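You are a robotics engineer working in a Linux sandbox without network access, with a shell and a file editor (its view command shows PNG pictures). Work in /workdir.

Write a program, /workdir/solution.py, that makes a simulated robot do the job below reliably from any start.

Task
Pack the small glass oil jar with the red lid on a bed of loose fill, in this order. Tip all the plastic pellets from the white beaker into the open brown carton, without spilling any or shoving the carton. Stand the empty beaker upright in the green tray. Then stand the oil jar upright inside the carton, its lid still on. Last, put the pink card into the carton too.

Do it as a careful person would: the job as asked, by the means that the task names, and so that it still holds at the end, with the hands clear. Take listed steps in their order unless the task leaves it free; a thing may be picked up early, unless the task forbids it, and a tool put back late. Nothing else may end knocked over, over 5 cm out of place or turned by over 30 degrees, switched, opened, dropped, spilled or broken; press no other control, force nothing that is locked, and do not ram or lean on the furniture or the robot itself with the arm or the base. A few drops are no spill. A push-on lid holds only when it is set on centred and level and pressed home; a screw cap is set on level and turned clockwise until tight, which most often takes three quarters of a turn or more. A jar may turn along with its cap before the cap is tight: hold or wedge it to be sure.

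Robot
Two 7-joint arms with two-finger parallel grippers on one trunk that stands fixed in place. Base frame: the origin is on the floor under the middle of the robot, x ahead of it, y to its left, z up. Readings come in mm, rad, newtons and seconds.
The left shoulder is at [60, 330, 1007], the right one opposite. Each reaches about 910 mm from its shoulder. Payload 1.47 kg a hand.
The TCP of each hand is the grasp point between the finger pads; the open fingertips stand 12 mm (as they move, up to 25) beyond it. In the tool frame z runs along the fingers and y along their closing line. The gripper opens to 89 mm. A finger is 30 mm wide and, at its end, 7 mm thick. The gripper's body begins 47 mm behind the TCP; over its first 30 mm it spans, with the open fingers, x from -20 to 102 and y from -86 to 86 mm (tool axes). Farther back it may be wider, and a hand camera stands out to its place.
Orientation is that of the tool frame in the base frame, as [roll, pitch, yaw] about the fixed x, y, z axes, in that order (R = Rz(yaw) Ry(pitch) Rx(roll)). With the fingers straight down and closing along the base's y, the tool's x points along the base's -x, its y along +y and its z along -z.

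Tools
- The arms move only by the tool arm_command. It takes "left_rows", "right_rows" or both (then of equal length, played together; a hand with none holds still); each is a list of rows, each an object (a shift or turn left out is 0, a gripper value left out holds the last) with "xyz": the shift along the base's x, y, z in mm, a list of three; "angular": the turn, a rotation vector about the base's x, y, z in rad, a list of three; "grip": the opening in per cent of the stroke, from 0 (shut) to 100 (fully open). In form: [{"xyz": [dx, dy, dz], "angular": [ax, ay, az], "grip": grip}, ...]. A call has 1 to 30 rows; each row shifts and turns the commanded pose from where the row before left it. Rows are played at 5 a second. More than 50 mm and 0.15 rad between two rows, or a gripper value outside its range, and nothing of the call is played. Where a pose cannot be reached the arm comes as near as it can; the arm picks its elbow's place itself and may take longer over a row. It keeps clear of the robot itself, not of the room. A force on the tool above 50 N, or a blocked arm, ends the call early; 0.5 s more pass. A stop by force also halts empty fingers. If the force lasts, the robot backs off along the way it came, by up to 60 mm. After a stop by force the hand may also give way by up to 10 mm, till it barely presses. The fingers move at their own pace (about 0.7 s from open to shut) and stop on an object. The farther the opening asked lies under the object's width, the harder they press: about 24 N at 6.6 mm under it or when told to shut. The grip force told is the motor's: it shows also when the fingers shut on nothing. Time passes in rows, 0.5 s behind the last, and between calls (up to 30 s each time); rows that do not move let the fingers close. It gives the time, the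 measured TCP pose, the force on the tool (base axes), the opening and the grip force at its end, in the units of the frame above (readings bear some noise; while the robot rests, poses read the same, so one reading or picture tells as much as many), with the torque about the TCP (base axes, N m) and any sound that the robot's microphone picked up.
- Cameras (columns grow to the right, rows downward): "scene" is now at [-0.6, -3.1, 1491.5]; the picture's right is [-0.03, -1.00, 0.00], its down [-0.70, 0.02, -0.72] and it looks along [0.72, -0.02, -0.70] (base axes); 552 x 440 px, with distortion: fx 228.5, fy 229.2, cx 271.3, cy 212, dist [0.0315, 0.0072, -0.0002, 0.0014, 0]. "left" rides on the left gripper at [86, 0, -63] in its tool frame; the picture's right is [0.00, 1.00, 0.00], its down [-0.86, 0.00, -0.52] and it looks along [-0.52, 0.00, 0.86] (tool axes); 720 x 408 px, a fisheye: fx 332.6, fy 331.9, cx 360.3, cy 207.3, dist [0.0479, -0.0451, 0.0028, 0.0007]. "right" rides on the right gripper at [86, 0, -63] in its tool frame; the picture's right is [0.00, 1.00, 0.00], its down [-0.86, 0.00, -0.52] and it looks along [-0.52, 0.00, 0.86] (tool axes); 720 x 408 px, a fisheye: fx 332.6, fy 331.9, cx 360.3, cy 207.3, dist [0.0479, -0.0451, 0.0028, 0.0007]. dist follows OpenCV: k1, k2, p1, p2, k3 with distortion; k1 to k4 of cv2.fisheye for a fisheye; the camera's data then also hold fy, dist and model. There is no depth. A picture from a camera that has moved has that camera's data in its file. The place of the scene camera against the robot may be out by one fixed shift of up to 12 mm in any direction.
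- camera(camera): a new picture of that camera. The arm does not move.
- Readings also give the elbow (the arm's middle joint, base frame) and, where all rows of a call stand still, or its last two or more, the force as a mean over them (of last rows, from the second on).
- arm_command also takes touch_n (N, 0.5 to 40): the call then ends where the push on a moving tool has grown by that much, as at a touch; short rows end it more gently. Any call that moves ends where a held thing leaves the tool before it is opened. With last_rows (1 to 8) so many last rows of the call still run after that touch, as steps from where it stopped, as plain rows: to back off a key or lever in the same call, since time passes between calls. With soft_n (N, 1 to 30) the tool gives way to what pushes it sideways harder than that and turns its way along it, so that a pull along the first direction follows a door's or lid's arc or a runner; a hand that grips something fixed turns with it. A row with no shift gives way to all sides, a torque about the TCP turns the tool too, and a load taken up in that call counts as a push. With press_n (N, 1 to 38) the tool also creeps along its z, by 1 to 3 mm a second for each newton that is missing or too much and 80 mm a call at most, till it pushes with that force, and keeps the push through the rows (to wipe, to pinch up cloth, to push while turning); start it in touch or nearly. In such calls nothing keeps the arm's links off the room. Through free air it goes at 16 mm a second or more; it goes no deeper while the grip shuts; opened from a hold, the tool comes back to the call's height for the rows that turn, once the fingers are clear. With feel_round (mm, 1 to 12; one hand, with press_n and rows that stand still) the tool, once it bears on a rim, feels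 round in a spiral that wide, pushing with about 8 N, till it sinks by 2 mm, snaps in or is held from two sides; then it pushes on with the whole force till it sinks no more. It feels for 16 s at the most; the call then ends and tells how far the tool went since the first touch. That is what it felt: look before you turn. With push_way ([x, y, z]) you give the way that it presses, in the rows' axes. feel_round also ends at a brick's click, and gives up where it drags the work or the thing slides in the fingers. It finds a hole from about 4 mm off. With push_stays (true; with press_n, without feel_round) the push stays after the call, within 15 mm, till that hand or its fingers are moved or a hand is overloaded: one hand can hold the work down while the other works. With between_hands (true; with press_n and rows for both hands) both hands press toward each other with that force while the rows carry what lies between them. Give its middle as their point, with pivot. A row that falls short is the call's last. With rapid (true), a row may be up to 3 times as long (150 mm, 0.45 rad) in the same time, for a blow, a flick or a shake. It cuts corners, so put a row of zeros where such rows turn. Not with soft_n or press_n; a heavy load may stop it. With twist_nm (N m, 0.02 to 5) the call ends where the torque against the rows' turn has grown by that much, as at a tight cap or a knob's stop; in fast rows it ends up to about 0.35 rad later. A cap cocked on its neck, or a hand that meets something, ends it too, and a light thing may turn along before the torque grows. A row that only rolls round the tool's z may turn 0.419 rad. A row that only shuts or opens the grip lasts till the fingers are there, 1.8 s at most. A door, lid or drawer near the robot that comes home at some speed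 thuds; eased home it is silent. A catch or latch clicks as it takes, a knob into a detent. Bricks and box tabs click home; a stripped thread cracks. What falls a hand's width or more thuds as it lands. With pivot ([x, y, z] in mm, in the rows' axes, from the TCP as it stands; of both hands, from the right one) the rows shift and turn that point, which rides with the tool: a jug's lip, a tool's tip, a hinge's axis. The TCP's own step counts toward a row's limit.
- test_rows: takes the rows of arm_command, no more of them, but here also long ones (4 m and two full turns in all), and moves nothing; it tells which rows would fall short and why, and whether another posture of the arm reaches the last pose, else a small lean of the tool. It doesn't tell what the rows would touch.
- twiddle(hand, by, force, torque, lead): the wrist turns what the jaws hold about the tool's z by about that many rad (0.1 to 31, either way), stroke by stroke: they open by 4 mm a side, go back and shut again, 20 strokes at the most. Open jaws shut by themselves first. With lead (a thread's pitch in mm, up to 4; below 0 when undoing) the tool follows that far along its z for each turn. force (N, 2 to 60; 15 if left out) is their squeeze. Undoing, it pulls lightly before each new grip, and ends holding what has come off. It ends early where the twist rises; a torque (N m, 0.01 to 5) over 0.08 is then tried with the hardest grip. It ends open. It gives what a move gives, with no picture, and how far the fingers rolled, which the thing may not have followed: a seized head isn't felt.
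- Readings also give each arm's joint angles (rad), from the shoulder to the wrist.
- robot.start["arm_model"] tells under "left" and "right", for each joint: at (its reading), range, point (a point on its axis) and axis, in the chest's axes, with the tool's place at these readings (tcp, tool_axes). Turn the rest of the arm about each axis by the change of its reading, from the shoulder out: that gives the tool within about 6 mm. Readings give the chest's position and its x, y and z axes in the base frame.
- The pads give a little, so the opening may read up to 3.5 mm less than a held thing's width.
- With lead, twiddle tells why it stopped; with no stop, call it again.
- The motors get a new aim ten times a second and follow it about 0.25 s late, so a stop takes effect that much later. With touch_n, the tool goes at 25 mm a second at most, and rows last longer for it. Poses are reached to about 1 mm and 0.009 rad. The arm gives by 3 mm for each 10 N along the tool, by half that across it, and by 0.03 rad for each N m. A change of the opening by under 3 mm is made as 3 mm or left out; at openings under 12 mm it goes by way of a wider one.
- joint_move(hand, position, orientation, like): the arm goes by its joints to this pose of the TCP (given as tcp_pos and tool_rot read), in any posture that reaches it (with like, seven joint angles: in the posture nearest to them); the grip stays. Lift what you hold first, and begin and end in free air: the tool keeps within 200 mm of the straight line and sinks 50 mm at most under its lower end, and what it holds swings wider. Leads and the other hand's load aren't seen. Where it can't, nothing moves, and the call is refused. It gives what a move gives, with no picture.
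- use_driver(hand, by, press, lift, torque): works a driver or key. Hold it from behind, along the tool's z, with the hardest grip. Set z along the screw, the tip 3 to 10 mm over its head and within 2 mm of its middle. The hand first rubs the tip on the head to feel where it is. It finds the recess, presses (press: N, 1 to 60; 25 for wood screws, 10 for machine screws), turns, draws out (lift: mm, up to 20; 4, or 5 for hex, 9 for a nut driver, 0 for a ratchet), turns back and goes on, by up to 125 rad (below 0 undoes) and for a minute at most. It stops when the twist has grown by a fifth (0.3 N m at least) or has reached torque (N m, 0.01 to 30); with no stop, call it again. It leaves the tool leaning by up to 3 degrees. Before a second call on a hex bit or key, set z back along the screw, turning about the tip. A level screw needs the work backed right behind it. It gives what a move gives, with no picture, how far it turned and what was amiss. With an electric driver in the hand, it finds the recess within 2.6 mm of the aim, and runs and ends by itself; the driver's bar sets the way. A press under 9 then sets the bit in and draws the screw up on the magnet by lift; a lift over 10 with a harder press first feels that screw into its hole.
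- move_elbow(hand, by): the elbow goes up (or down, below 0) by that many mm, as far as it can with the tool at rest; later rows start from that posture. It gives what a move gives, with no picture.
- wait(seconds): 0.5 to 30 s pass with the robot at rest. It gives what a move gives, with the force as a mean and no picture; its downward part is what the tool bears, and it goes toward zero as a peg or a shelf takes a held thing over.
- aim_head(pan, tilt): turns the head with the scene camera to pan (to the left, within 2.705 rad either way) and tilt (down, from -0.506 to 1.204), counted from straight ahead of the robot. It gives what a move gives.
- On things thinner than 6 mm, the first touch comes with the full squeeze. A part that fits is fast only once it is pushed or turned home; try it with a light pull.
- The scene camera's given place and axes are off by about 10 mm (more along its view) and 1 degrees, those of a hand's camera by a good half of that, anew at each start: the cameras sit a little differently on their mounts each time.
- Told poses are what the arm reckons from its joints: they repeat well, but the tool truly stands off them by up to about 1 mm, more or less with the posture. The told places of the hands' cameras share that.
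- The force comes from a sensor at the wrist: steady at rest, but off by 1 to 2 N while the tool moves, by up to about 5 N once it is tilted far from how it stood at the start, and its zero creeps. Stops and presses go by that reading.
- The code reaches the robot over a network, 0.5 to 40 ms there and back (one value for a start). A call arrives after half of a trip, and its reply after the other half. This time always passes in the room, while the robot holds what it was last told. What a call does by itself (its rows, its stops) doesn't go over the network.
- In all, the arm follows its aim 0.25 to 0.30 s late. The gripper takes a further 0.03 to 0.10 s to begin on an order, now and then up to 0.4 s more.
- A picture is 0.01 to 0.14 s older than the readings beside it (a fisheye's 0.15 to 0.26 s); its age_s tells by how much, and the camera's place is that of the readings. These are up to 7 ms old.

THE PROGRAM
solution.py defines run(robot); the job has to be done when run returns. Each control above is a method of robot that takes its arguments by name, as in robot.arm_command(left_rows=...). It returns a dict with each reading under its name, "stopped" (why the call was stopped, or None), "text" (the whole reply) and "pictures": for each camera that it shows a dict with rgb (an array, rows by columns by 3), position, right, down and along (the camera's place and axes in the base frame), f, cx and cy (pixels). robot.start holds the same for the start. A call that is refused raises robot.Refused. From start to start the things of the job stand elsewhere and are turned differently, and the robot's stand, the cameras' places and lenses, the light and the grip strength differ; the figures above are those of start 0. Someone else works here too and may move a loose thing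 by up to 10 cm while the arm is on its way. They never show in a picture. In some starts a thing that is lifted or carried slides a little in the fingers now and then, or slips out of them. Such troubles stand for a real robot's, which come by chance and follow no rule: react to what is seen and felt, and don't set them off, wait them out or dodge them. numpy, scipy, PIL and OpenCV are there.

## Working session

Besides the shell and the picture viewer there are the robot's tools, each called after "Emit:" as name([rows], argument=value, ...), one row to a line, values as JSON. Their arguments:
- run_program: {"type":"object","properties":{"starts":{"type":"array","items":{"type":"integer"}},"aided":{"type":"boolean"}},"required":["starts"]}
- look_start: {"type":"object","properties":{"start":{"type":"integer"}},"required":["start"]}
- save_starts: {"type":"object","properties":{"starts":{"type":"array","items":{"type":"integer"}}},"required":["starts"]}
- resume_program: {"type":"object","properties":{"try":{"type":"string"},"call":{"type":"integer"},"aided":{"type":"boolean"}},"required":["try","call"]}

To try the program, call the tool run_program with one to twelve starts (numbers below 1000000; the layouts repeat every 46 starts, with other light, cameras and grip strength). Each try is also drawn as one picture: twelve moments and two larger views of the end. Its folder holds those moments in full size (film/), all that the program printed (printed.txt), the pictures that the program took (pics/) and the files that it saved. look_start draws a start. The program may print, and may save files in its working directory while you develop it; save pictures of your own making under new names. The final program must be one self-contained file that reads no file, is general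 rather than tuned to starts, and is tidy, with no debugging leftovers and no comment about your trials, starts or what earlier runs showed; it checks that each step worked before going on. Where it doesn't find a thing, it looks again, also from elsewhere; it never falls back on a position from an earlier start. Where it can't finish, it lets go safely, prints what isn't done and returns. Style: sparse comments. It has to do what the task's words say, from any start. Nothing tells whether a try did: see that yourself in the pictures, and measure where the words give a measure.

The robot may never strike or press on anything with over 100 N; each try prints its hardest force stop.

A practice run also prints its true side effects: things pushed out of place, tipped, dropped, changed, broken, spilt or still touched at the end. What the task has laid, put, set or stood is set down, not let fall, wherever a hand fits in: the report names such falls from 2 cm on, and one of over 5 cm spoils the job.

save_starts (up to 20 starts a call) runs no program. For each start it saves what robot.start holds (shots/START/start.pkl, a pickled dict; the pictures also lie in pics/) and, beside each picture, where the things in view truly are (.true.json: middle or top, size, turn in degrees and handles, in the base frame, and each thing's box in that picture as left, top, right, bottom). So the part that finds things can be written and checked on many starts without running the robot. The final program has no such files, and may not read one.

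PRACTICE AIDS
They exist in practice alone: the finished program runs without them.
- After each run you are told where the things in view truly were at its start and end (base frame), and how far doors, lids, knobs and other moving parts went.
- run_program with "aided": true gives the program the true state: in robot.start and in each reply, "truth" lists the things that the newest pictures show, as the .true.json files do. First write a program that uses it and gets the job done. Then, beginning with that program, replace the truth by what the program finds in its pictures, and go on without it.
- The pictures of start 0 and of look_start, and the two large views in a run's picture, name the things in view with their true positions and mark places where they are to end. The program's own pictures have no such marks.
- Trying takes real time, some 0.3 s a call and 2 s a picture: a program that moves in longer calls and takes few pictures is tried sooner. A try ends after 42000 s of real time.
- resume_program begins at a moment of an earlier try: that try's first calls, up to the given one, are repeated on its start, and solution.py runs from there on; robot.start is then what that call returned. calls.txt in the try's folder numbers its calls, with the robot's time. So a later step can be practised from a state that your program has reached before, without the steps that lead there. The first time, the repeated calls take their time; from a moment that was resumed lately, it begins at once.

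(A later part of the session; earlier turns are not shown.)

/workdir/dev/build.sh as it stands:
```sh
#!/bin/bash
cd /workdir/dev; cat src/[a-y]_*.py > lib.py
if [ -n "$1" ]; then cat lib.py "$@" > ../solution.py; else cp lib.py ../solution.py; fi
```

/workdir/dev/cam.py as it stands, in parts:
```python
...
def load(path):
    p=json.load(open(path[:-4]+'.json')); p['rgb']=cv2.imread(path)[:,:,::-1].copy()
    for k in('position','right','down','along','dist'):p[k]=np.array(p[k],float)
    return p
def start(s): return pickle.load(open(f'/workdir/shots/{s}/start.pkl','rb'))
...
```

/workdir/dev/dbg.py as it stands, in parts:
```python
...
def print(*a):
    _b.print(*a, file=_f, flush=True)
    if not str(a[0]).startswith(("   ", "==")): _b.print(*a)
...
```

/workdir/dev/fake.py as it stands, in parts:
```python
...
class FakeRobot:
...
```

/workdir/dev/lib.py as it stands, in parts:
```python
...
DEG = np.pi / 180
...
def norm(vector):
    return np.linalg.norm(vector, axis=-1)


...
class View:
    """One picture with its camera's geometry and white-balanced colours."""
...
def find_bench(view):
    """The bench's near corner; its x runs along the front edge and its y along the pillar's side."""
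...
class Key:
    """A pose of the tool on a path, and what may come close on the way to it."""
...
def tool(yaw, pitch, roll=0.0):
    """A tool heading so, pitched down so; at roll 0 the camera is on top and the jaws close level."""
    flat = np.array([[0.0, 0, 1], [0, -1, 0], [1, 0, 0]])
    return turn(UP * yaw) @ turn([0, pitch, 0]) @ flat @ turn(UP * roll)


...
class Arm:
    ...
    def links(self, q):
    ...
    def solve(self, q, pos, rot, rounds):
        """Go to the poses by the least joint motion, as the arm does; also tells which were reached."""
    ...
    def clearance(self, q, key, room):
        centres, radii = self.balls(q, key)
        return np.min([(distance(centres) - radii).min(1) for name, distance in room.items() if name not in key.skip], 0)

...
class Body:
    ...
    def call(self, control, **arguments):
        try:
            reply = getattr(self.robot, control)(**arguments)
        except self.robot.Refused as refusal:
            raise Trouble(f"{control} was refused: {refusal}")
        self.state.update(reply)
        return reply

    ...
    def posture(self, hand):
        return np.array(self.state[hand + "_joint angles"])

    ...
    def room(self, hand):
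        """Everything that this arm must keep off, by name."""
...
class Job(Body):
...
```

```bash
cd /workdir/runs; for s in 0 2 3 4 5; do echo "--- $s"; grep -E "MOVED|INHAND|rise|bed|pink|^[a-z=]|   card|text" 014_start$s/dbg.txt | head -42 | cut -c1-150; done
```

```text
--- 0
== finding the things 0.0
survey: the right arm did not reach its posture: None
survey: the right arm did not reach its posture: None
survey: the right arm did not reach its posture: None
== tipping the pellets into the carton 35.4
   INHAND 40 beaker [-6.3  0.5  7. ] tilt 0 tooltilt -12 0 w 84.8
== standing the beaker in the tray 92.3
== standing the jar in the carton 115.4
   bed 0.8920423 [68.  2.  9.] 7993.547
   INHAND 87 jar [-1.4  0.4 35.8] tilt 0 tooltilt -90 0 w 54.4
   jar rise 1.2999999999999545 lean 1.1499037188049122
== putting the card into the carton 163.7
   card 451.26297975006867 0.32589332521153835 4.150490668325222
   MOVED 116 arm_command card [-12. -13.   0.] to [ 579. -218.  721.] tilt 0 yaw -42.0
   card 448.6996264563262 16.14877847435858 3.994349334182574
   MOVED 130 arm_command card [-2. -4.  0.] to [ 575. -223.  721.] tilt 0 yaw -42.0
   card 449.997845341377 15.314766707399457 5.231660968051502
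   MOVED 144 arm_command card [-3. -4.  0.] to [ 571. -227.  721.] tilt 0 yaw -43.0
   card 451.1944012651141 19.71131016604115 5.459400670934306
   INHAND 159 card [27.3 -1.  41.9] tilt 0 tooltilt 0 -90 w 2.3
   INHAND 168 card [29.5  0.5 41.3] tilt 68 tooltilt -68 -22 w 2.3
   card rise 2.8709239255234706
   INHAND 170 card [27.   6.3 47. ] tilt 59 tooltilt -68 -22 w 23.9
   MOVED 171 arm_command card [ 6.  1. -5.] to [453. 100. 752.] tilt 47 yaw 102.0
   MOVED 172 arm_command card [  6.  -2. -21.] to [459.  98. 731.] tilt 5 yaw 103.0
   pink 0.9985361680221716
--- 2
== finding the things 0.0
== tipping the pellets into the carton 18.6
   INHAND 30 beaker [-7.   0.2  4.8] tilt 0 tooltilt -12 0 w 85.1
== standing the beaker in the tray 73.8
== standing the jar in the carton 97.5
pack_jar: the right arm did not reach its posture: None
   bed 0.89561313 [66.  8.  9.] 9302.695
   INHAND 87 jar [16.5  0.5 33.6] tilt 0 tooltilt -70 0 w 55.7
   jar rise 2.2000000000000455 lean 0.15671847268286868
== putting the card into the carton 165.6
   card 397.5867641384159 -53.363830757455744 8.36063447080895
   MOVED 117 arm_command card [-27. -29.   0.] to [ 564. -228.  721.] tilt 0 yaw -38.0
   MOVED 119 arm_command card [-19. -21.   0.] to [ 545. -249.  721.] tilt 0 yaw -39.0
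   card 399.9063972385053 12.121832909851001 5.1539353559238235
   MOVED 132 arm_command card [-5. -6.  0.] to [ 540. -255.  721.] tilt 0 yaw -39.0
   card 399.913611274504 26.69311462257535 8.047661522385086
   card 400.8877058802355 20.711839994231042 6.861912703980954
   MOVED 159 arm_command card [0. 0. 2.] to [ 541. -253.  723.] tilt 3 yaw -39.0
   INHAND 160 card [26.6  0.7 48.8] tilt 2 tooltilt 0 90 w 2.4
   card rise 9.770923925523448
   INHAND 174 card [25.8 -5.  48.5] tilt 55 tooltilt -68 22 w 24.0
   MOVED 175 arm_command card [-5.  0. -5.] to [538.  88. 758.] tilt 43 yaw -93.0
   MOVED 176 arm_command card [-12.   0. -27.] to [526.  88. 731.] tilt 9 yaw -91.0
   pink 0.8888742294343142
--- 3
== finding the things 0.0
== tipping the pellets into the carton 18.6
   INHAND 31 beaker [-5.6 -0.4  6.2] tilt 0 tooltilt -12 0 w 85.2
== standing the beaker in the tray 73.3
== standing the jar in the carton 96.7
   bed 0.9049793 [58. 10.  9.] 8672.598
   INHAND 80 jar [-1.6 -0.  36. ] tilt 0 tooltilt -90 0 w 54.8
   INHAND 91 jar [-10.2  -4.3  34.9] tilt 7 tooltilt -90 0 w 75.6
   MOVED 92 arm_command jar [4. 8. 0.] to [568. 162. 798.] tilt 1 yaw -177.0
   jar rise 1.7999999999999545 lean 1.206623872904805
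== putting the card into the carton 145.6
   card 346.3840748535271 -2.219770844690352 -23.481170505554164
   MOVED 109 arm_command card [2. 2. 0.] to [ 484. -160.  721.] tilt 0 yaw 112.0
   MOVED 111 arm_command card [ 11. -45.   0.] to [ 494. -205.  721.] tilt 0 yaw 112.0
   card 386.45070856428845 20.792202667153536 -23.465719445038793
   MOVED 125 arm_command card [-4. -2.  0.] to [ 487. -209.  721.] tilt 0 yaw 114.0
   card 385.84777950298246 22.01767728913386 -22.732819306673548
   MOVED 139 arm_command card [-3. -1.  0.] to [ 485. -209.  721.] tilt 0 yaw 114.0
   card 383.62728531947215 27.562495520755917 -20.82425189742787
   MOVED 152 arm_command card [ 23. -13.   0.] to [ 508. -222.  721.] tilt 0 yaw 114.0
   MOVED 153 arm_command card [-4. -3.  0.] to [ 504. -225.  721.] tilt 0 yaw 118.0
   card 405.7081457431725 25.14191397290778 -17.66456140555314
pack_card: the card does not follow the fingers
   card 404.9430055326833 26.672433751250175 -14.919819589725444
   card 406.35267916124667 28.72780163315298 -15.325954431214408
   MOVED 200 arm_command card [11. -5.  0.] to [ 515. -229.  721.] tilt 0 yaw 120.0
   MOVED 201 arm_command card [-2. -2.  0.] to [ 513. -231.  721.] tilt 0 yaw 122.0
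   card 416.4128215694447 24.7461255884104 -13.196412634970114
   card 417.78278216714557 25.805280159069675 -13.42814560998264
   MOVED 227 arm_command card [3. 1. 0.] to [ 516. -230.  721.] tilt 0 yaw 122.0
   card 417.6607294044346 25.934211752217198 -13.18602102955501
pack_card: the card does not follow the fingers
pack_card: the left arm did not reach its posture: None
pack_card: the left arm did not reach its posture: None
pack_card: the left arm did not reach its posture: stopped (left hand): the arm was blocked (hand on something outside); the commanded pose is now the
pack_card: the left arm did not reach its posture: None
--- 4
== finding the things 0.0
survey: the right arm did not reach its posture: None
survey: the left arm did not reach its posture: None
== tipping the pellets into the carton 35.1
   INHAND 39 beaker [-6.4 -0.2  5. ] tilt 0 tooltilt -12 0 w 85.2
== standing the beaker in the tray 89.3
== standing the jar in the carton 118.7
   bed 0.9193197 [68.  8.  9.] 8903.395
   INHAND 92 jar [15.2 -0.6 33.3] tilt 0 tooltilt -70 0 w 55.2
   jar rise 1.8999999999999773 lean 1.3842752202450468
== putting the card into the carton 176.2
   card 531.4235676634302 -58.37770635021472 77.75561172739211
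   MOVED 121 arm_command card [-24. -26.   0.] to [ 666. -176.  721.] tilt 0 yaw -147.0
   MOVED 123 arm_command card [-21. -19.   0.] to [ 644. -196.  721.] tilt 0 yaw -147.0
   card 530.7557565753821 8.458940892348828 77.14109973867991
   MOVED 137 arm_command card [-10.  -7.   0.] to [ 634. -205.  721.] tilt 0 yaw -150.0
   card 530.6257989611502 20.8621406089975 74.27753675622893
   MOVED 150 arm_command card [ 1. -8.  0.] to [ 633. -213.  721.] tilt 0 yaw -160.0
   MOVED 151 arm_command card [-2. -3.  0.] to [ 631. -216.  721.] tilt 0 yaw -160.0
   card 537.1504372328993 30.21384739375211 63.359004288431485
   MOVED 164 arm_command card [ 1. -7.  0.] to [ 631. -224.  721.] tilt 0 yaw -171.0
   MOVED 165 arm_command card [4. 2. 0.] to [ 635. -222.  721.] tilt 0 yaw -171.0
   card 544.6746933993392 31.257965705280164 53.79318272547559
   MOVED 178 arm_command card [-1. -3.  0.] to [ 635. -225.  721.] tilt 0 yaw -176.0
pack_card: the card does not follow the fingers
   card 546.8645925452225 32.81828874300866 49.08053331509414
   MOVED 197 arm_command card [ 0. -4.  0.] to [ 636. -228.  721.] tilt 0 yaw 179.0
pack_card: stopped in row 2 (right hand): the force on the tool passed its limit at 50 N (the readings are from after the stop); the commanded pose is
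   card 549.7718935352636 33.95679280047573 44.19577311949899
   MOVED 216 arm_command card [-1. -3.  0.] to [ 636. -230.  721.] tilt 0 yaw 176.0
   MOVED 217 arm_command card [4. 3. 0.] to [ 640. -227.  721.] tilt 0 yaw 176.0
   card 549.762957527544 34.28128279204749 43.94358547398185
pack_card: the card is not where it was
   card 551.7369558620828 31.687899797769997 40.49712264052905
   MOVED 244 arm_command card [-3. -4.  0.] to [ 638. -231.  721.] tilt 0 yaw 171.0
   MOVED 245 arm_command card [3. 2. 0.] to [ 641. -229.  721.] tilt 0 yaw 170.0
   card 553.2339731959136 32.465931175386125 35.46322638343604
   MOVED 258 arm_command card [-2. -4.  0.] to [ 639. -233.  721.] tilt 0 yaw 166.0
   MOVED 259 arm_command card [4. 3. 0.] to [ 643. -230.  721.] tilt 0 yaw 166.0
   card 555.0610562053109 32.25622158323882 30.686253175646428
   MOVED 272 arm_command card [-1. -3.  0.] to [ 641. -233.  721.] tilt 0 yaw 163.0
   MOVED 273 arm_command card [3. 1. 0.] to [ 644. -232.  721.] tilt 0 yaw 163.0
--- 5
== finding the things 0.0
survey: the left arm did not reach its posture: None
== tipping the pellets into the carton 24.7
   INHAND 37 beaker [-6.8 -0.1  4.9] tilt 0 tooltilt -12 0 w 85.2
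== standing the beaker in the tray 76.9
stand_beaker: the left arm did not reach its posture: None
== standing the jar in the carton 102.6
   bed 0.88067883 [64.  0.  9.] 7822.7812
   INHAND 93 jar [-1.  -1.1 36.6] tilt 0 tooltilt -90 0 w 54.4
   INHAND 104 jar [ 1.2 -0.1 34.9] tilt 1 tooltilt -90 0 w 76.0
   jar rise 1.8999999999999773 lean 1.1470738282941744
== putting the card into the carton 157.9
   card 443.6652643533113 -29.453846900617066 42.827374918799535
   MOVED 122 arm_command card [-13. -12.   0.] to [ 594. -190.  721.] tilt 0 yaw -3.0
   MOVED 124 arm_command card [-12. -14.   0.] to [ 582. -204.  721.] tilt 0 yaw -4.0
   card 444.1879805301522 6.969178057237723 41.65014641776499
   MOVED 138 arm_command card [-10. -10.   0.] to [ 572. -213.  721.] tilt 0 yaw -4.0
   card 444.201819762464 20.079714804776323 41.10152539241082
   MOVED 152 arm_command card [-2. -2.  0.] to [ 570. -217.  721.] tilt 0 yaw -6.0
   card 444.018643403818 19.07821426261096 41.371386372560515
   MOVED 166 arm_command card [-4. -4.  0.] to [ 566. -223.  721.] tilt 0 yaw -9.0
   card 447.0930258057884 30.773512859390507 36.4299090798707
pack_card: the card does not follow the fingers
   card 448.9338561341692 28.509155029499684 35.080430411289306
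   MOVED 198 arm_command card [-2. -3.  0.] to [ 567. -226.  721.] tilt 0 yaw -14.0
   card 448.5477429238485 27.596281284635495 35.58541161867302
   MOVED 212 arm_command card [-1. -3.  0.] to [ 568. -228.  721.] tilt 0 yaw -16.0
   card 449.8346566216549 29.052200105028987 32.22888465607296
   card 451.4703349456687 31.665809101650428 29.54827108707229
   MOVED 240 arm_command card [-2. -3.  0.] to [ 567. -232.  721.] tilt 0 yaw -21.0
   card 452.881016999115 32.55943580417152 27.774521496592666
   MOVED 254 arm_command card [-2. -3.  0.] to [ 567. -235.  721.] tilt 0 yaw -24.0
pack_card: the card does not follow the fingers
   card 457.5667311268456 36.290237328056655 20.73497166865877
pack_card: there is no way to slide the card to the edge
   card 457.3641548979877 36.06912635609862 20.751904857664485
pack_card: there is no way to slide the card to the edge
   card 457.25963237653855 35.95615654858021 20.685846318111647
pack_card: there is no way to slide the card to the edge
   card 457.2677752963173 35.93865809961207 20.679870517273077
pack_card: there is no way to slide the card to the edge
```

Emit:
run_program(starts=[0,1,4,5], aided=true)

```text
start 0: the program ran to its end; ended at 36 s after 22 calls; force stops 0; side effects: none; picture: runs/015_start0/film.png
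truly, at the start (base frame, mm): pellet beaker middle [657.0, -101.0, 785.0], turned 110.0 degrees; packing carton middle [508.0, 130.0, 780.0], turned -138.0 degrees; tray middle [803.0, -330.0, 737.0], turned 161.0 degrees; oil jar middle [694.0, 299.0, 782.0], turned 63.0 degrees; lot card middle [591.0, -205.0, 721.0], turned -41.0 degrees
truly, at the end (base frame, mm): pellet beaker middle [657.0, -101.0, 785.0], turned 110.0 degrees; packing carton middle [508.0, 130.0, 780.0], turned -138.0 degrees; tray middle [803.0, -330.0, 737.0], turned 161.0 degrees; oil jar middle [694.0, 299.0, 782.0], turned 63.0 degrees; lot card middle [591.0, -205.0, 721.0], turned -41.0 degrees; lid middle [694.0, 299.0, 849.0], turned 63.0 degrees
survey: the right arm did not reach its posture: None
survey: the right arm did not reach its posture: None
survey: the right arm did not reach its posture: None

start 1: the program ran to its end; ended at 34 s after 23 calls; force stops 0; side effects: none; picture: runs/015_start1/film.png
truly, at the start (base frame, mm): pellet beaker middle [666.0, 28.0, 785.0], turned 16.0 degrees; packing carton middle [469.0, 206.0, 780.0], turned -122.0 degrees; tray middle [784.0, -252.0, 737.0], turned 102.0 degrees; oil jar middle [741.0, 369.0, 782.0], turned -30.0 degrees; lot card middle [509.0, -14.0, 721.0], turned -135.0 degrees
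truly, at the end (base frame, mm): pellet beaker middle [666.0, 28.0, 785.0], turned 16.0 degrees; packing carton middle [469.0, 206.0, 780.0], turned -122.0 degrees; tray middle [784.0, -252.0, 737.0], turned 102.0 degrees; oil jar middle [741.0, 369.0, 782.0], turned -30.0 degrees; lot card middle [509.0, -14.0, 721.0], turned -135.0 degrees
survey: the right arm did not reach its posture: None
survey: the left arm did not reach its posture: None

start 4: the program ran to its end; ended at 35 s after 23 calls; force stops 0; side effects: none; picture: runs/015_start4/film.png
truly, at the start (base frame, mm): pellet beaker middle [639.0, 34.0, 785.0], turned 103.0 degrees; packing carton middle [475.0, 205.0, 780.0], turned -116.0 degrees; tray middle [854.0, -317.0, 737.0], turned 45.0 degrees; oil jar middle [631.0, 500.0, 782.0], turned 22.0 degrees; lot card middle [690.0, -150.0, 721.0], turned -147.0 degrees
truly, at the end (base frame, mm): pellet beaker middle [639.0, 34.0, 785.0], turned 103.0 degrees; packing carton middle [475.0, 205.0, 780.0], turned -116.0 degrees; tray middle [854.0, -317.0, 737.0], turned 45.0 degrees; oil jar middle [631.0, 500.0, 782.0], turned 22.0 degrees; lot card middle [690.0, -150.0, 721.0], turned -147.0 degrees; lid middle [631.0, 500.0, 849.0], turned 22.0 degrees
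survey: the right arm did not reach its posture: None
survey: the left arm did not reach its posture: None

start 5: the program ran to its end; ended at 26 s after 20 calls; force stops 0; side effects: none; picture: runs/015_start5/film.png
truly, at the start (base frame, mm): pellet beaker middle [679.0, -45.0, 785.0], turned -58.0 degrees; packing carton middle [436.0, 22.0, 780.0], turned -51.0 degrees; tray middle [793.0, -315.0, 737.0], turned 158.0 degrees; oil jar middle [733.0, 329.0, 782.0], turned -83.0 degrees; lot card middle [607.0, -178.0, 721.0], turned -2.0 degrees
truly, at the end (base frame, mm): pellet beaker middle [679.0, -45.0, 785.0], turned -58.0 degrees; packing carton middle [436.0, 22.0, 780.0], turned -51.0 degrees; tray middle [793.0, -315.0, 737.0], turned 158.0 degrees; oil jar middle [733.0, 329.0, 782.0], turned -83.0 degrees; lot card middle [607.0, -178.0, 721.0], turned -2.0 degrees
survey: the left arm did not reach its posture: None
```

```bash
cd /workdir/runs; grep -h -E "JM|step" 015_start*/dbg.txt | cut -c1-330; python - <<'E'
import pickle
d=pickle.load(open('/workdir/shots/0/start.pkl','rb'));print(d['arm_model']['right']['range'],d['arm_model']['left']['range'])
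E
```

```text
   step survey at call 0
   JM 1 right from [1.23, -0.39, -0.49, 1.62, -0.18, 1.87, -2.42] like [1.89, -0.99, -0.36, 1.72, -0.65, 2.29, -2.44] got [1.28, -0.83, -0.3, 1.78, -0.42, 2.04, -2.83] t: 2.7
   JM 4 right from [1.28, -0.83, -0.31, 1.78, -0.42, 2.04, -2.83] like [2.36, -1.53, -0.36, 1.85, -1.06, 2.54, -2.59] got [1.82, -1.26, -0.62, 1.92, -0.83, 2.09, -2.93] t: 7.0
   JM 7 right from [1.82, -1.26, -0.62, 1.92, -0.82, 2.09, -2.93] like [2.47, -1.57, -0.29, 1.83, -1.09, 2.64, -2.51] got [1.82, -1.26, -0.62, 1.92, -0.82, 2.09, -2.93] t: 10.7
   JM 20 left from [1.27, 0.74, -2.24, 2.02, 0.93, 2.15, 0.35] like [1.1, 1.36, -2.57, 1.84, 0.92, 2.41, 1.16] got [1.57, 1.05, -2.43, 1.91, 0.71, 2.04, 1.5] t: 35.2
   step card at call 22
   step survey at call 0
   JM 2 right from [1.33, -0.65, -0.01, 1.61, -0.35, 2.1, -2.4] like [1.96, -1.12, -0.11, 1.73, -0.74, 2.39, -2.46] got [-1.84, -1.02, 0.13, 1.7, 0.79, 2.52, 1.35] t: 7.7
   JM 12 left from [1.5, -0.9, -0.72, 1.91, -0.36, 2.01, -2.15] like [2.34, -1.48, -0.47, 1.76, -1.0, 2.63, -2.42] got [1.7, -1.04, -0.76, 1.86, -0.72, 2.09, -2.91] t: 22.6
   step card at call 23
   step survey at call 0
   JM 2 right from [1.21, -0.6, 0.02, 1.61, -0.36, 2.05, -2.48] like [1.89, -1.09, -0.1, 1.72, -0.74, 2.37, -2.49] got [-0.6, -0.94, 0.07, 1.82, 0.37, 1.95, 2.17] t: 8.8
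   JM 12 left from [1.56, -0.92, -0.73, 1.93, -0.37, 2.0, -2.16] like [2.35, -1.48, -0.47, 1.77, -0.98, 2.63, -2.47] got [1.76, -1.09, -0.74, 1.87, -0.75, 2.13, -2.93] t: 23.8
   step card at call 23
   step survey at call 0
   JM 9 left from [1.58, -0.88, -0.69, 1.94, -0.33, 1.98, -2.27] like [2.31, -1.47, -0.46, 1.82, -0.97, 2.55, -2.63] got [1.74, -1.12, -0.7, 1.91, -0.74, 2.09, -3.05] t: 14.4
   JM 18 left from [2.54, -1.08, -1.38, 1.27, -0.75, 2.33, -2.4] like [2.43, -1.52, -0.39, 1.8, -0.99, 2.65, -2.54] got [1.94, -1.26, -0.64, 1.88, -0.83, 2.24, -2.9] t: 24.9
   step card at call 20
[[-3.05433, 3.05433], [-2.02458, 2.05949], [-3.05433, 3.05433], [-0.05236, 3.15905], [-3.05433, 3.05433], [-1.65806, 3.10669], [-3.05433, 3.05433]] [[-3.05433, 3.05433], [-2.02458, 2.05949], [-3.05433, 3.05433], [-0.05236, 3.15905], [-3.05433, 3.05433], [-1.65806, 3.10669], [-3.05433, 3.05433]]
```

```bash
cd /workdir/dev; cat > t21.py <<'E'
from fake import *
import re,glob
np.set_printoptions(precision=0,suppress=True,linewidth=200)
r=FakeRobot(0)
for f in sorted(glob.glob('/workdir/runs/015*/dbg.txt')):
  for l in open(f):
    if 'JM' in l:
        h=l.split()[2];qs=np.array([eval(x) for x in re.findall(r'\[[^\]]*\]',l)[:3]])
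        p,R,pts,_=r.arms[h].links(qs)
        print(h,'elbow from/like/got',*pts[:,3],'wrist',pts[1,5],'tcp',p[1],p[2])
E
python t21.py; grep -h "plan" ../runs/014_start[023]/dbg.txt | grep -v direct | grep -v None | head -40
```

```text
right elbow from/like/got [  60. -403. 1295.] [ 146. -531. 1209.] [  23. -509. 1242.] wrist [ 214. -342. 1497.] tcp [ 281. -271. 1258.] [ 279. -268. 1258.]
right elbow from/like/got [  23. -509. 1241.] [ 279. -522. 1068.] [ 155. -580. 1137.] wrist [ 343. -410. 1395.] tcp [ 385. -310. 1161.] [ 386. -313. 1162.]
right elbow from/like/got [ 155. -580. 1137.] [ 299. -500. 1057.] [ 155. -580. 1137.] wrist [ 351. -414. 1394.] tcp [ 385. -312. 1159.] [ 383. -312. 1161.]
left elbow from/like/got [ 151.  176. 1245.] [ 211.   96. 1111.] [  95.   96. 1187.] wrist [ 345.  251. 1396.] tcp [ 378.  317. 1149.] [ 379.  314. 1149.]
right elbow from/like/got [  28. -462. 1272.] [ 157. -551. 1181.] [ 126. -117. 1205.] wrist [ 143. -414. 1505.] tcp [ 245. -313. 1291.] [ 245. -315. 1290.]
left elbow from/like/got [  80.  537. 1220.] [ 277.  520. 1080.] [ 126.  557. 1188.] wrist [ 380.  398. 1393.] tcp [ 387.  330. 1144.] [ 386.  328. 1145.]
right elbow from/like/got [  16. -444. 1278.] [ 139. -552. 1189.] [-108. -211. 1222.] wrist [ 129. -410. 1510.] tcp [ 242. -314. 1298.] [ 242. -315. 1296.]
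left elbow from/like/got [  93.  540. 1216.] [ 279.  518. 1080.] [ 140.  561. 1177.] wrist [ 378.  392. 1393.] tcp [ 382.  325. 1143.] [ 382.  324. 1143.]
left elbow from/like/got [  95.  530. 1225.] [ 270.  526. 1083.] [ 135.  567. 1171.] wrist [ 358.  391. 1395.] tcp [ 376.  313. 1150.] [ 376.  315. 1147.]
left elbow from/like/got [ 298.  431. 1154.] [ 293.  504. 1070.] [ 185.  567. 1137.] wrist [ 366.  391. 1395.] tcp [ 375.  312. 1149.] [ 375.  313. 1149.]
   plan [3] (0.37, [2.5, -1.6, -0.2, 1.8, -1.1, 2.7, -2.5]) (0.0s)
   plan [3] (0.25, [2.4, -1.5, -0.4, 1.8, -1.1, 2.5, -2.6]) (0.0s)
   plan [3] (0.23, [2.5, -1.6, -0.3, 1.8, -1.1, 2.6, -2.5]) (0.0s)
   plan [3] (0.49, [0.3, -0.6, -0.2, 2.0, -0.0, 1.6, 2.5]) (0.0s)
   plan [3] (0.4, [1.1, 1.4, -2.6, 1.8, 0.9, 2.4, 1.2]) (0.0s)
   plan [19, 18, 49] (0.84, [-1.0, 1.2, 1.2, 1.6, 0.3, 1.1, -1.8]) (3.0s)
   plan [3] (0.21, [1.3, 1.1, -2.6, 1.9, 1.1, 2.3, 1.3]) (0.0s)
   plan [3] (0.41, [-0.8, -0.7, 0.4, 2.0, 0.5, 1.8, 1.6]) (0.0s)
   plan [14] (0.21, [1.3, 1.6, -2.2, 1.3, 1.1, 2.2, 1.4]) (0.1s)
   plan [2] (0.34, [-1.5, 1.0, 1.1, 2.4, 1.6, 0.7, 1.6]) (0.1s)
   plan [2] (0.34, [-1.7, 1.2, 1.2, 2.6, 1.7, 0.5, -1.8]) (0.1s)
   plan [2] (0.34, [-1.7, 1.2, 1.2, 2.6, 1.8, 0.6, -1.8]) (0.1s)
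   plan [2] (0.34, [-1.5, 0.9, 1.1, 2.6, 1.8, 0.8, -1.8]) (0.1s)
   plan [2] (0.35, [-1.4, 0.7, 1.0, 2.6, 1.9, 1.0, -1.7]) (0.1s)
   plan [3] (0.28, [2.2, -1.4, -0.5, 1.8, -1.0, 2.4, -2.6]) (0.0s)
   plan [3] (0.4, [1.3, 1.2, -2.5, 1.9, 0.9, 2.3, 1.2]) (0.0s)
   plan [19, 18, 49] (0.83, [2.0, -1.2, -1.8, 1.8, 0.4, 0.8, -1.8]) (2.8s)
   plan [3] (0.26, [1.2, 1.2, -2.6, 1.9, 1.1, 2.5, 1.2]) (0.0s)
   plan [3] (0.41, [2.6, -1.6, -0.2, 1.8, -1.0, 2.7, -2.6]) (0.0s)
   plan [3] (0.46, [0.3, -0.6, -0.2, 2.0, 0.1, 1.6, 2.1]) (0.0s)
   plan [3] (0.43, [1.5, 0.1, -1.5, 1.5, 0.1, 1.8, -2.5]) (0.0s)
   plan [3] (0.24, [1.5, -1.0, -0.8, 1.8, -0.7, 2.0, -2.5]) (0.0s)
   plan [13, 13] (0.91, [0.4, 0.4, -0.6, 1.5, 0.2, 1.3, -1.5]) (0.7s)
   plan [13, 13] (0.88, [0.3, 0.4, -0.4, 1.5, 0.2, 1.3, -2.2]) (0.4s)
   plan [13, 13] (0.84, [0.8, 0.1, -0.7, 2.0, -0.2, 0.9, 1.1]) (0.7s)
   plan [3] (0.38, [2.5, -1.5, -0.3, 1.8, -1.0, 2.7, -2.5]) (0.0s)
   plan [38] (1.13, [0.6, 0.3, 0.3, 1.7, -0.5, 1.0, -0.3]) (0.3s)
   plan [3] (0.34, [2.2, -1.5, -0.5, 1.8, -1.0, 2.4, -2.6]) (0.0s)
   plan [3] (0.39, [1.3, 1.2, -2.5, 1.9, 0.8, 2.2, 1.2]) (0.0s)
   plan [19, 18, 49] (0.76, [0.2, 0.6, -0.3, 1.8, 1.5, 1.6, -2.4]) (2.5s)
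   plan [3] (0.24, [1.2, 1.2, -2.6, 1.9, 1.1, 2.5, 1.2]) (0.0s)
   plan [3] (0.42, [-0.8, -0.7, 0.4, 2.0, 0.5, 1.8, 1.6]) (0.0s)
   plan [13, 13] (0.36, [0.8, 1.0, -1.5, 1.4, 1.0, 1.6, 0.5]) (0.8s)
   plan [13, 13] (0.32, [0.8, 1.3, -1.9, 1.4, 1.4, 1.9, 1.7]) (0.5s)
   plan [13, 13] (0.32, [0.8, 1.2, -1.8, 1.4, 1.2, 1.8, 1.8]) (0.5s)
   plan [3] (0.27, [1.4, 1.2, -2.5, 1.9, 0.8, 2.2, 1.3]) (0.0s)
   plan [2] (0.63, [1.2, -1.3, -1.9, 2.8, 1.4, 0.3, 1.5]) (0.1s)
   plan [2] (0.54, [1.2, -1.3, -1.9, 2.8, 1.4, 0.4, 1.5]) (0.1s)
   plan [2] (1.62, [-1.8, 0.9, 1.1, 2.8, 1.7, 0.8, 1.4]) (0.1s)
   plan [2] (0.45, [1.3, -1.1, -2.0, 2.7, 1.5, 0.6, 1.6]) (0.1s)
```

```bash
cd /workdir/dev; cat > x5.py <<'E'

def run(robot):
    np.set_printoptions(precision=2)
    job = Job(robot); job.bench = find_bench(View(robot.start["pictures"]["scene"]))
    arm = job.arms["right"]
    for pos, rot in ((np.array([385., -312, 1160]), tool(0.6, 70 * DEG, np.pi)), (np.array([500., -400, 1100]), tool(0.2, 30 * DEG, 0))):
        rng = np.random.default_rng(0)
        q, ok = arm.solve(rng.uniform(arm.low + .3, arm.high - .3, (600, 7)), np.tile(pos, (600, 1)), np.tile(rot, (600, 1, 1)), 30)
        ok &= (np.minimum(q - arm.low, arm.high - q).min(1) > .15) & (arm.clearance(q, Key(pos, rot), job.room("right")) > 40)
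        q = q[ok]; kept = []
        for x in q:
            if all(norm(x - k) > 0.7 for k in kept): kept.append(x)
        while kept:
            kept.sort(key=lambda k: norm(k - job.posture("right"))); x = kept.pop(0)
            try:
                r = job.call("joint_move", hand="right", position=pos.tolist(), orientation=Rotation.from_matrix(rot).as_euler("xyz").tolist(), like=x.tolist())
                g = job.posture("right")
                print("   X like", x, "got", g, "d %.2f" % norm(g - x), "elbow", arm.links(x[None])[2][0, 3].round(), r["right_elbow"], r["stopped"])
            except Trouble as e: print("   X", x, e)
    print("   X", r["text"])
E
./build.sh dbg.py x5.py
```

```text
(no output)
```

Emit:
run_program(starts=[0])

```text
start 0: the program ran to its end; ended at 102 s after 41 calls; force stops 0; side effects: none; picture: runs/016_start0/film.png
truly, at the start (base frame, mm): pellet beaker middle [657.0, -101.0, 785.0], turned 110.0 degrees; packing carton middle [508.0, 130.0, 780.0], turned -138.0 degrees; tray middle [803.0, -330.0, 737.0], turned 161.0 degrees; oil jar middle [694.0, 299.0, 782.0], turned 63.0 degrees; lot card middle [591.0, -205.0, 721.0], turned -41.0 degrees
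truly, at the end (base frame, mm): pellet beaker middle [657.0, -101.0, 785.0], turned 110.0 degrees; packing carton middle [508.0, 130.0, 780.0], turned -138.0 degrees; tray middle [803.0, -330.0, 737.0], turned 161.0 degrees; oil jar middle [694.0, 299.0, 782.0], turned 63.0 degrees; lot card middle [591.0, -205.0, 721.0], turned -41.0 degrees
```

```bash
cd /workdir/runs; grep -A30 "   X" 016_start0/dbg.txt | grep -v JM | cut -c1-220
```

```text
   X like [ 1.56 -1.28 -0.59  2.11 -0.8   1.81 -2.83] got [ 1.52 -1.26 -0.59  2.12 -0.78  1.78 -2.85] d 0.06 elbow [  85. -599. 1132.] [74.9, -597.1, 1138.0] None
left_tcp_pos: [369.5, 129.2, 1141.6]
left_tool_rot: [-3.141, 0.0, 3.142]
left_force: [-0.3, 0.0, 0.0]
left_ft_torque: [0.0, -0.04, 0.0]
left_gripper_width: 88.8
left_grasp_force: 0.1
left_joint
   X like [ 2.41 -1.66 -0.22  2.01 -1.19  2.54 -2.39] got [ 1.49 -1.24 -0.59  2.12 -0.77  1.76 -2.87] d 1.47 elbow [ 288. -519. 1033.] [69.2, -595.2, 1141.9] None
left_tcp_pos: [369.5, 129.0, 1141.5]
left_tool_rot: [-3.141, 0.0, 3.142]
left_force: [0.0, -0.2, -0.1]
left_ft_torque: [0.03, 0.01, 0.0]
left_gripper_width: 88.8
left_grasp_force: 0.0
left_join
   X like [ 2.25  0.25 -2.57  1.69 -2.73 -1.44 -0.93] got [ 2.1   0.28 -2.48  1.7  -2.68 -1.46 -0.98] d 0.20 elbow [  64. -290. 1302.] [67.9, -277.9, 1300.2] None
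   X like [-0.61 -0.21  0.37  1.69 -2.8  -1.42 -0.85] got [-0.58 -0.21  0.35  1.69 -2.81 -1.42 -0.85] d 0.04 elbow [  60. -307. 1304.] [58.1, -308.1, 1304.1] None
   X like [-1.23 -0.33  0.77  1.71 -2.61 -1.49 -1.06] got [-1.17 -0.31  0.74  1.71 -2.63 -1.48 -1.03] d 0.08 elbow [  75. -262. 1296.] [72.2, -268.1, 1297.9] None
left_tcp_pos: [369.6, 129.0, 1141.5]
left_tool_rot: [-3.141, 0.0, 3.142]
left_force: [0.0, -0.3, 0.4]
left_ft_torque: [0.03, -0.01, -0.01]
left_gripper_width: 88.8
left_grasp_force: 0.1
left_j
   X like [-1.48  1.35  2.58  2.1  -0.87  1.9  -2.76] got [-1.64  1.25  2.55  2.12 -0.77  1.77 -2.86] d 0.26 elbow [ 114. -602. 1115.] [72.0, -595.9, 1140.2] None
left_tcp_pos: [369.7, 129.1, 1141.4]
left_tool_rot: [-3.141, 0.0, 3.142]
left_force: [-0.1, -0.1, -0.1]
left_ft_torque: [0.01, -0.02, 0.0]
left_gripper_width: 88.8
left_grasp_force: 0.0
left_j
   X like [-0.82  1.64  2.87  2.02 -1.16  2.46 -2.43] got [-1.61  1.27  2.55  2.11 -0.79  1.79 -2.85] d 1.28 elbow [ 272. -537. 1038.] [79.1, -598.0, 1136.1] None
   X like [-1.87  0.43  2.26  1.68  2.88 -1.4  -0.22] got [-1.77  0.49  2.25  1.68  2.81 -1.42 -0.14] d 0.16 elbow [  71. -431. 1287.] [78.1, -443.9, 1281.1] None
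   X like [ 1.45 -0.54 -0.9   1.69  2.74 -1.44 -0.07] got [ 1.44 -0.54 -0.89  1.7   2.75 -1.44 -0.08] d 0.02 elbow [  85. -457. 1275.] [83.9, -456.0, 1275.0] None
   X like [-0.31 -0.71  0.12  2.18  0.33  1.43  2.33] got [-0.32 -0.72  0.13  2.18  0.34  1.43  2.32] d 0.02 elbow [ -83. -278. 1263.] [-82.9, -275.1, 1262.0] None
   X like [ 0.49 -0.78 -0.34  2.19 -0.1   1.37  2.75] got [ 0.43 -0.77 -0.3   2.2  -0.07  1.36  2.72] d 0.08 elbow [ -82. -425. 1250.] [-86.1, -413.1, 1252.9] None
left_tcp_pos: [369.6, 129.1, 1141.5]
left_tool_rot: [-3.141, 0.0, 3.142]
left_force: [0.2, 0.2, -0.1]
left_ft_torque: [-0.03, 0.02, 0.0]
left_gripper_width: 88.8
left_grasp_force: 0.0
left_joi
   X like [-1.94 -1.31  0.5   2.04  1.11  2.34  1.5 ] got [-1.47 -1.06  0.56  2.09  0.9   1.95  1.74] d 0.73 elbow [ 181.  -86. 1127.] [64.0, -94.1, 1188.9] None
   X like [-2.74  0.76  2.85  2.19 -0.05  1.37  2.7 ] got [-2.73  0.76  2.85  2.19 -0.06  1.37  2.7 ] d 0.01 elbow [ -86. -409. 1254.] [-85.0, -409.1, 1253.9] None
   X [ 1.09  1.36 -2.67  2.03  1.15  2.44  1.45] joint_move was refused: it found no way there; nothing moved
left_tcp_pos: [369.5, 129.0, 1141.5]
left_tool_rot: [-3.141, 0.0, 3.142]
left_force: [0.0, 0.0, -0.3]
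left_ft_torque: [-0.01, -0.02, 0.0]
left_gripper_width: 88.8
left_grasp_force: 0.1
left_jo
   X like [ 0.63  1.53 -2.88  1.97  1.28  2.87  1.22] got [ 2.47  0.76 -2.83  2.16  0.51  1.53  2.15] d 2.69 elbow [ 302. -169. 1070.] [-59.0, -214.1, 1254.3] None
   X like [ 2.16  0.31 -2.87  2.36 -1.77 -0.84  1.37] got [ 2.03  0.33 -2.76  2.37 -1.74 -0.88  1.35] d 0.18 elbow [  49. -287. 1301.] [56.0, -279.0, 1300.1] None
   X like [ 1.36  0.55 -2.25  2.37 -1.55 -1.2   1.32] got [ 1.32  0.57 -2.23  2.37 -1.53 -1.23  1.32] d 0.05 elbow [ 127. -216. 1274.] [132.9, -213.0, 1270.9] None
   X like [ 0.42 -0.46 -0.81  2.23 -2.49 -0.44  1.97] got [ 0.34 -0.44 -0.77  2.25 -2.38 -0.47  1.86] d 0.18 elbow [ -15. -404. 1285.] [-13.0, -393.8, 1288.1] None
   X like [-0.24 -0.32 -0.36  2.33 -1.97 -0.64  1.49] got [-0.27 -0.31 -0.34  2.33 -1.96 -0.65  1.48] d 0.03 elbow [  13. -337. 1301.] [14.1, -336.0, 1300.9] None
   X like [-0.93 -0.31  0.23  2.36 -1.78 -0.82  1.37] got [-0.9  -0.3   0.2   2.36 -1.78 -0.81  1.37] d 0.04 elbow [  46. -290. 1302.] [44.0, -293.1, 1302.0] None
   X like [-1.86 -0.6   0.94  2.37 -1.52 -1.26  1.32] got [-1.76 -0.54  0.88  2.38 -1.55 -1.19  1.31] d 0.15 elbow [ 141. -207. 1266.] [123.2, -217.2, 1274.9] None
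   X like [-2.85  0.42  2.39  2.26 -2.32 -0.48  1.8 ] got [-2.84  0.42  2.39  2.26 -2.31 -0.48  1.79] d 0.02 elbow [ -11. -389. 1290.] [-10.1, -389.0, 1290.2] None
   X like [-2.31  1.17  2.12  2.61 -1.27  0.47  0.42] got [-2.3   1.18  2.12  2.61 -1.27  0.47  0.41] d 0.01 elbow [ -81. -552. 1147.] [-80.1, -553.1, 1145.0] None
left_tcp_pos: [369.6, 129.1, 1141.5]
left_tool_rot: [-3.141, 0.0, 3.142]
left_force: [-0.1, 0.3, 0.0]
left_ft_torque: [-0.05, -0.01, 0.0]
left_gripper_width: 88.8
left_grasp_force: 0.1
left_jo
   X like [-1.95  1.72  2.16  2.58 -1.61  1.06  0.51] got [-2.3   1.18  2.12  2.61 -1.27  0.47  0.41] d 0.94 elbow [ -10. -619.  993.] [-80.1, -553.1, 1145.0] None
   X like [-2.67  0.83  2.4   2.72 -0.34  0.12 -0.24] got [-2.66  0.83  2.39  2.72 -0.38  0.12 -0.21] d 0.05 elbow [ -92. -448. 1234.] [-92.0, -449.9, 1232.7] None
   X like [-2.79  0.76  2.61  2.72  0.24  0.12 -0.67] got [-2.77  0.77  2.58  2.73  0.17  0.11 -0.62] d 0.09 elbow [ -90. -413. 1250.] [-91.2, -417.9, 1248.1] None
   X like [-1.93  1.03  2.34  2.35  1.85 -0.74 -2.4 ] got [-1.89  1.06  2.34  2.36  1.81 -0.78 -2.38] d 0.08 elbow [  14. -561. 1189.] [19.8, -568.1, 1181.0] None
   X like [-1.57  1.38  2.36  2.37  1.56 -1.18 -2.31] got [-1.59  1.35  2.35  2.37  1.57 -1.15 -2.31] d 0.05 elbow [  96. -610. 1100.] [90.8, -608.9, 1106.0] None
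   X like [-0.63 -0.68  0.32  2.59  1.38  0.61 -1.46] got [-0.61 -0.68  0.3   2.6   1.38  0.6  -1.47] d 0.02 elbow [ -48. -232. 1266.] [-49.0, -234.1, 1267.0] None
   X like [-0.1  -0.65 -0.08  2.63  1.09  0.32 -1.3 ] got [-0.07 -0.65 -0.1   2.63  1.08  0.31 -1.29] d 0.04 elbow [ -75. -321. 1272.] [-76.1, -325.0, 1272.0] None
   X like [ 0.25 -0.72 -0.39  2.7   0.6   0.15 -0.94] got [ 0.25 -0.72 -0.39  2.7   0.58  0.15 -0.93] d 0.02 elbow [ -87. -387. 1259.] [-87.1, -387.9, 1259.1] None
   X like [ 0.44 -0.81 -0.68  2.72 -0.17  0.11 -0.37] got [ 0.44 -0.8  -0.68  2.72 -0.17  0.12 -0.37] d 0.01 elbow [ -92. -437. 1239.] [-91.1, -436.9, 1240.0] None
   X like [ 0.63 -0.93 -0.92  2.66 -0.88  0.22  0.16] got [ 0.61 -0.92 -0.9   2.67 -0.84  0.21  0.14] d 0.05 elbow [ -90. -491. 1207.] [-91.0, -487.0, 1210.0] None
   X like [ 0.93 -1.3  -1.03  2.59 -1.38  0.61  0.47] got [ 0.89 -1.25 -1.03  2.6  -1.34  0.56  0.45] d 0.09 elbow [ -70. -577. 1110.] [-74.1, -568.0, 1124.9] None
left_tcp_pos: [369.6, 129.1, 1141.5]
left_tool_rot: [-3.141, 0.0, 3.142]
left_force: [0.1, -0.1, 0.0]
left_ft_torque: [0.01, 0.01, -0.01]
left_gripper_width: 88.8
left_grasp_force: 0.1
left_jo
   X like [ 1.19 -1.73 -0.98  2.58 -1.61  1.07  0.51] got [ 0.86 -1.2  -1.02  2.6  -1.3   0.51  0.43] d 0.90 elbow [  -8. -619.  991.] [-78.1, -559.0, 1138.0] None
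   X like [ 1.41 -1.22 -0.8   2.37  1.67 -0.98 -2.32] got [ 1.43 -1.25 -0.8   2.37  1.65 -1.01 -2.32] d 0.04 elbow [  56. -596. 1141.] [61.0, -599.1, 1135.1] None
   X like [ 1.05 -0.88 -0.78  2.31  2.08 -0.57 -2.57] got [ 1.07 -0.9  -0.78  2.33  2.02 -0.6  -2.51] d 0.09 elbow [  -9. -524. 1222.] [-6.0, -529.0, 1217.9] None
   X like [ 2.48  0.69 -2.8   2.59  1.39  0.63 -1.46] got [ 2.37  0.72 -2.73  2.59  1.44  0.69 -1.48] d 0.16 elbow [ -45. -225. 1265.] [-36.8, -206.1, 1260.1] None
left_tcp_pos: [369.6, 129.1, 1141.5]
left_tool_rot: [-3.141, 0.0, 3.142]
left_force: [0.0, 0.1, 0.0]
left_ft_torque: [-0.01, -0.02, -0.01]
left_gripper_width: 88.8
left_grasp_force: 0.0
left_j
   X like [ 1.16  1.62 -2.35  2.63  2.03  1.95 -1.31] got [ 2.28  0.74 -2.67  2.59  1.47  0.75 -1.49] d 1.98 elbow [ 212.  -75. 1028.] [-29.1, -191.0, 1254.9] None
left_tcp_pos: [369.6, 129.2, 1141.5]
left_tool_rot: [-3.141, 0.0, 3.142]
left_force: [0.2, 0.3, -0.2]
left_ft_torque: [-0.03, 0.02, -0.01]
left_gripper_width: 88.8
left_grasp_force: 0.1
left_
   X like [-1.93 -1.57  0.8   2.62  1.99  1.89 -1.34] got [-0.88 -0.75  0.49  2.59  1.48  0.77 -1.49] d 1.84 elbow [ 199.  -69. 1044.] [-26.0, -186.1, 1253.1] None
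   X [ 2.8   0.31  2.87  2.34 -1.93 -0.67  1.46] joint_move was refused: it found no way there; nothing moved
   X t: 102.2
left_tcp_pos: [369.6, 129.2, 1141.5]
left_tool_rot: [-3.141, 0.0, 3.142]
left_force: [0.2, 0.3, -0.2]
left_ft_torque: [-0.03, 0.02, -0.01]
left_gripper_width: 88.8
left_grasp_force: 0.1
left_joint angles: [0.953, -0.356, -0.29, 1.878, -0.099, 1.606, -2.466]
left_elbow: [39.9, 382.9, 1299.1]
right_tcp_pos: [499.7, -399.8, 1099.6]
right_tool_rot: [-3.142, -1.049, 0.197]
right_force: [0.8, 0.2, -1.6]
right_ft_torque: [0.03, -0.12, -0.01]
right_gripper_width: 88.8
right_grasp_force: 0.1
right_joint angles: [-0.883, -0.75, 0.487, 2.59, 1.482, 0.771, -1.491]
right_elbow: [-26.0, -186.1, 1253.1]
chest position: [0.0, 0.1, 1006.9]
chest axes: [[1.0, 0.0, 0.0], [0.0, 1.0, 0.0], [0.0, 0.0, 1.0]]
head pan, tilt: [-0.03, 0.77]
```

```bash
cd /workdir/dev; cat > t22.py <<'E'
from fake import *
import re,glob
np.set_printoptions(precision=2,suppress=True,linewidth=200)
r=FakeRobot(0)
def up(a,q):
    p,R,pts,_=a.links(q);ax=pts[:,5]-pts[:,1];ax/=norm(ax)[:,None];e=pts[:,3]-pts[:,1];e-=ax*(e*ax).sum(1)[:,None]
    return e[:,2]/norm(e)/np.hypot(ax[:,0],ax[:,1]),e[:,2]
out=[]
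for l in open('/workdir/runs/016_start0/dbg.txt'):
    if 'X like' in l:
        qs=np.array([[float(v) for v in x.strip('[]').split()] for x in re.findall(r'\[[^\]]*\]',l)[:2]])
        u,z=up(r.arms['right'],qs);out.append((u[0],u[1],z[0],z[1],norm(qs[0]-qs[1])))
for f in sorted(glob.glob('/workdir/runs/015*/dbg.txt')):
  for l in open(f):
    if 'JM' in l:
        h=l.split()[2];qs=np.array([eval(x) for x in re.findall(r'\[[^\]]*\]',l)[1:3]])
        u,z=up(r.arms[h],qs);out.append((u[0],u[1],z[0],z[1],norm(qs[0]-qs[1])))
print(np.array(sorted(out))[:34])
E
python t22.py
```

```text
[[  -0.93   -0.07 -126.45   -9.47    1.48]
 [  -0.9    -0.75  -41.28  -24.35    5.6 ]
 [  -0.9     0.32  -36.43    4.04    5.42]
 [  -0.89   -0.14 -120.66  -17.61    1.28]
 [  -0.89   -0.26 -115.01  -32.84    1.09]
 [  -0.87    0.88 -102.05   98.81    2.7 ]
 [  -0.81   -0.26 -104.56  -32.84    0.9 ]
 [  -0.8    -0.27 -103.21  -34.9     0.84]
 [  -0.72    0.12  -93.52   15.7     1.14]
 [  -0.71    0.04  -93.2     5.39    1.05]
 [  -0.7     0.    -90.12    0.63    0.98]
 [  -0.48    0.13  -62.09   15.73    0.8 ]
 [  -0.34    0.24  -39.29   27.27    0.74]
 [  -0.3    -0.09  -38.98  -11.75    0.27]
 [  -0.28    0.35  -66.85   83.57    0.9 ]
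 [  -0.27    0.37  -64.1    90.2     0.94]
 [  -0.18    0.5   -10.89   25.54    0.82]
 [  -0.18    0.9   -36.28  183.17    1.98]
 [  -0.15   -0.11  -20.03  -14.18    0.06]
 [  -0.11    0.89  -23.26  181.25    1.85]
 [  -0.02    0.03   -3.62    4.73    0.05]
 [   0.21    0.17   38.96   31.2     0.05]
 [   0.23    0.29   55.45   70.33    0.09]
 [   0.38    0.37   92.88   90.2     0.02]
 [   0.46    0.43   84.1    78.18    0.08]
 [   0.62    0.61  112.57  111.08    0.1 ]
 [   0.65    0.67  158.38  161.88    0.06]
 [   0.75    0.76   89.14   90.1     0.02]
 [   0.79    0.79  188.41  188.47    0.05]
 [   0.82    0.83  192.38  194.55    0.01]
 [   0.84    0.88  186.12  196.35    0.15]
 [   0.86    0.8   101.95   94.26    0.16]
 [   0.86    0.89  100.11  103.27    0.09]
 [   0.87    0.86  193.42  190.53    0.06]]
```

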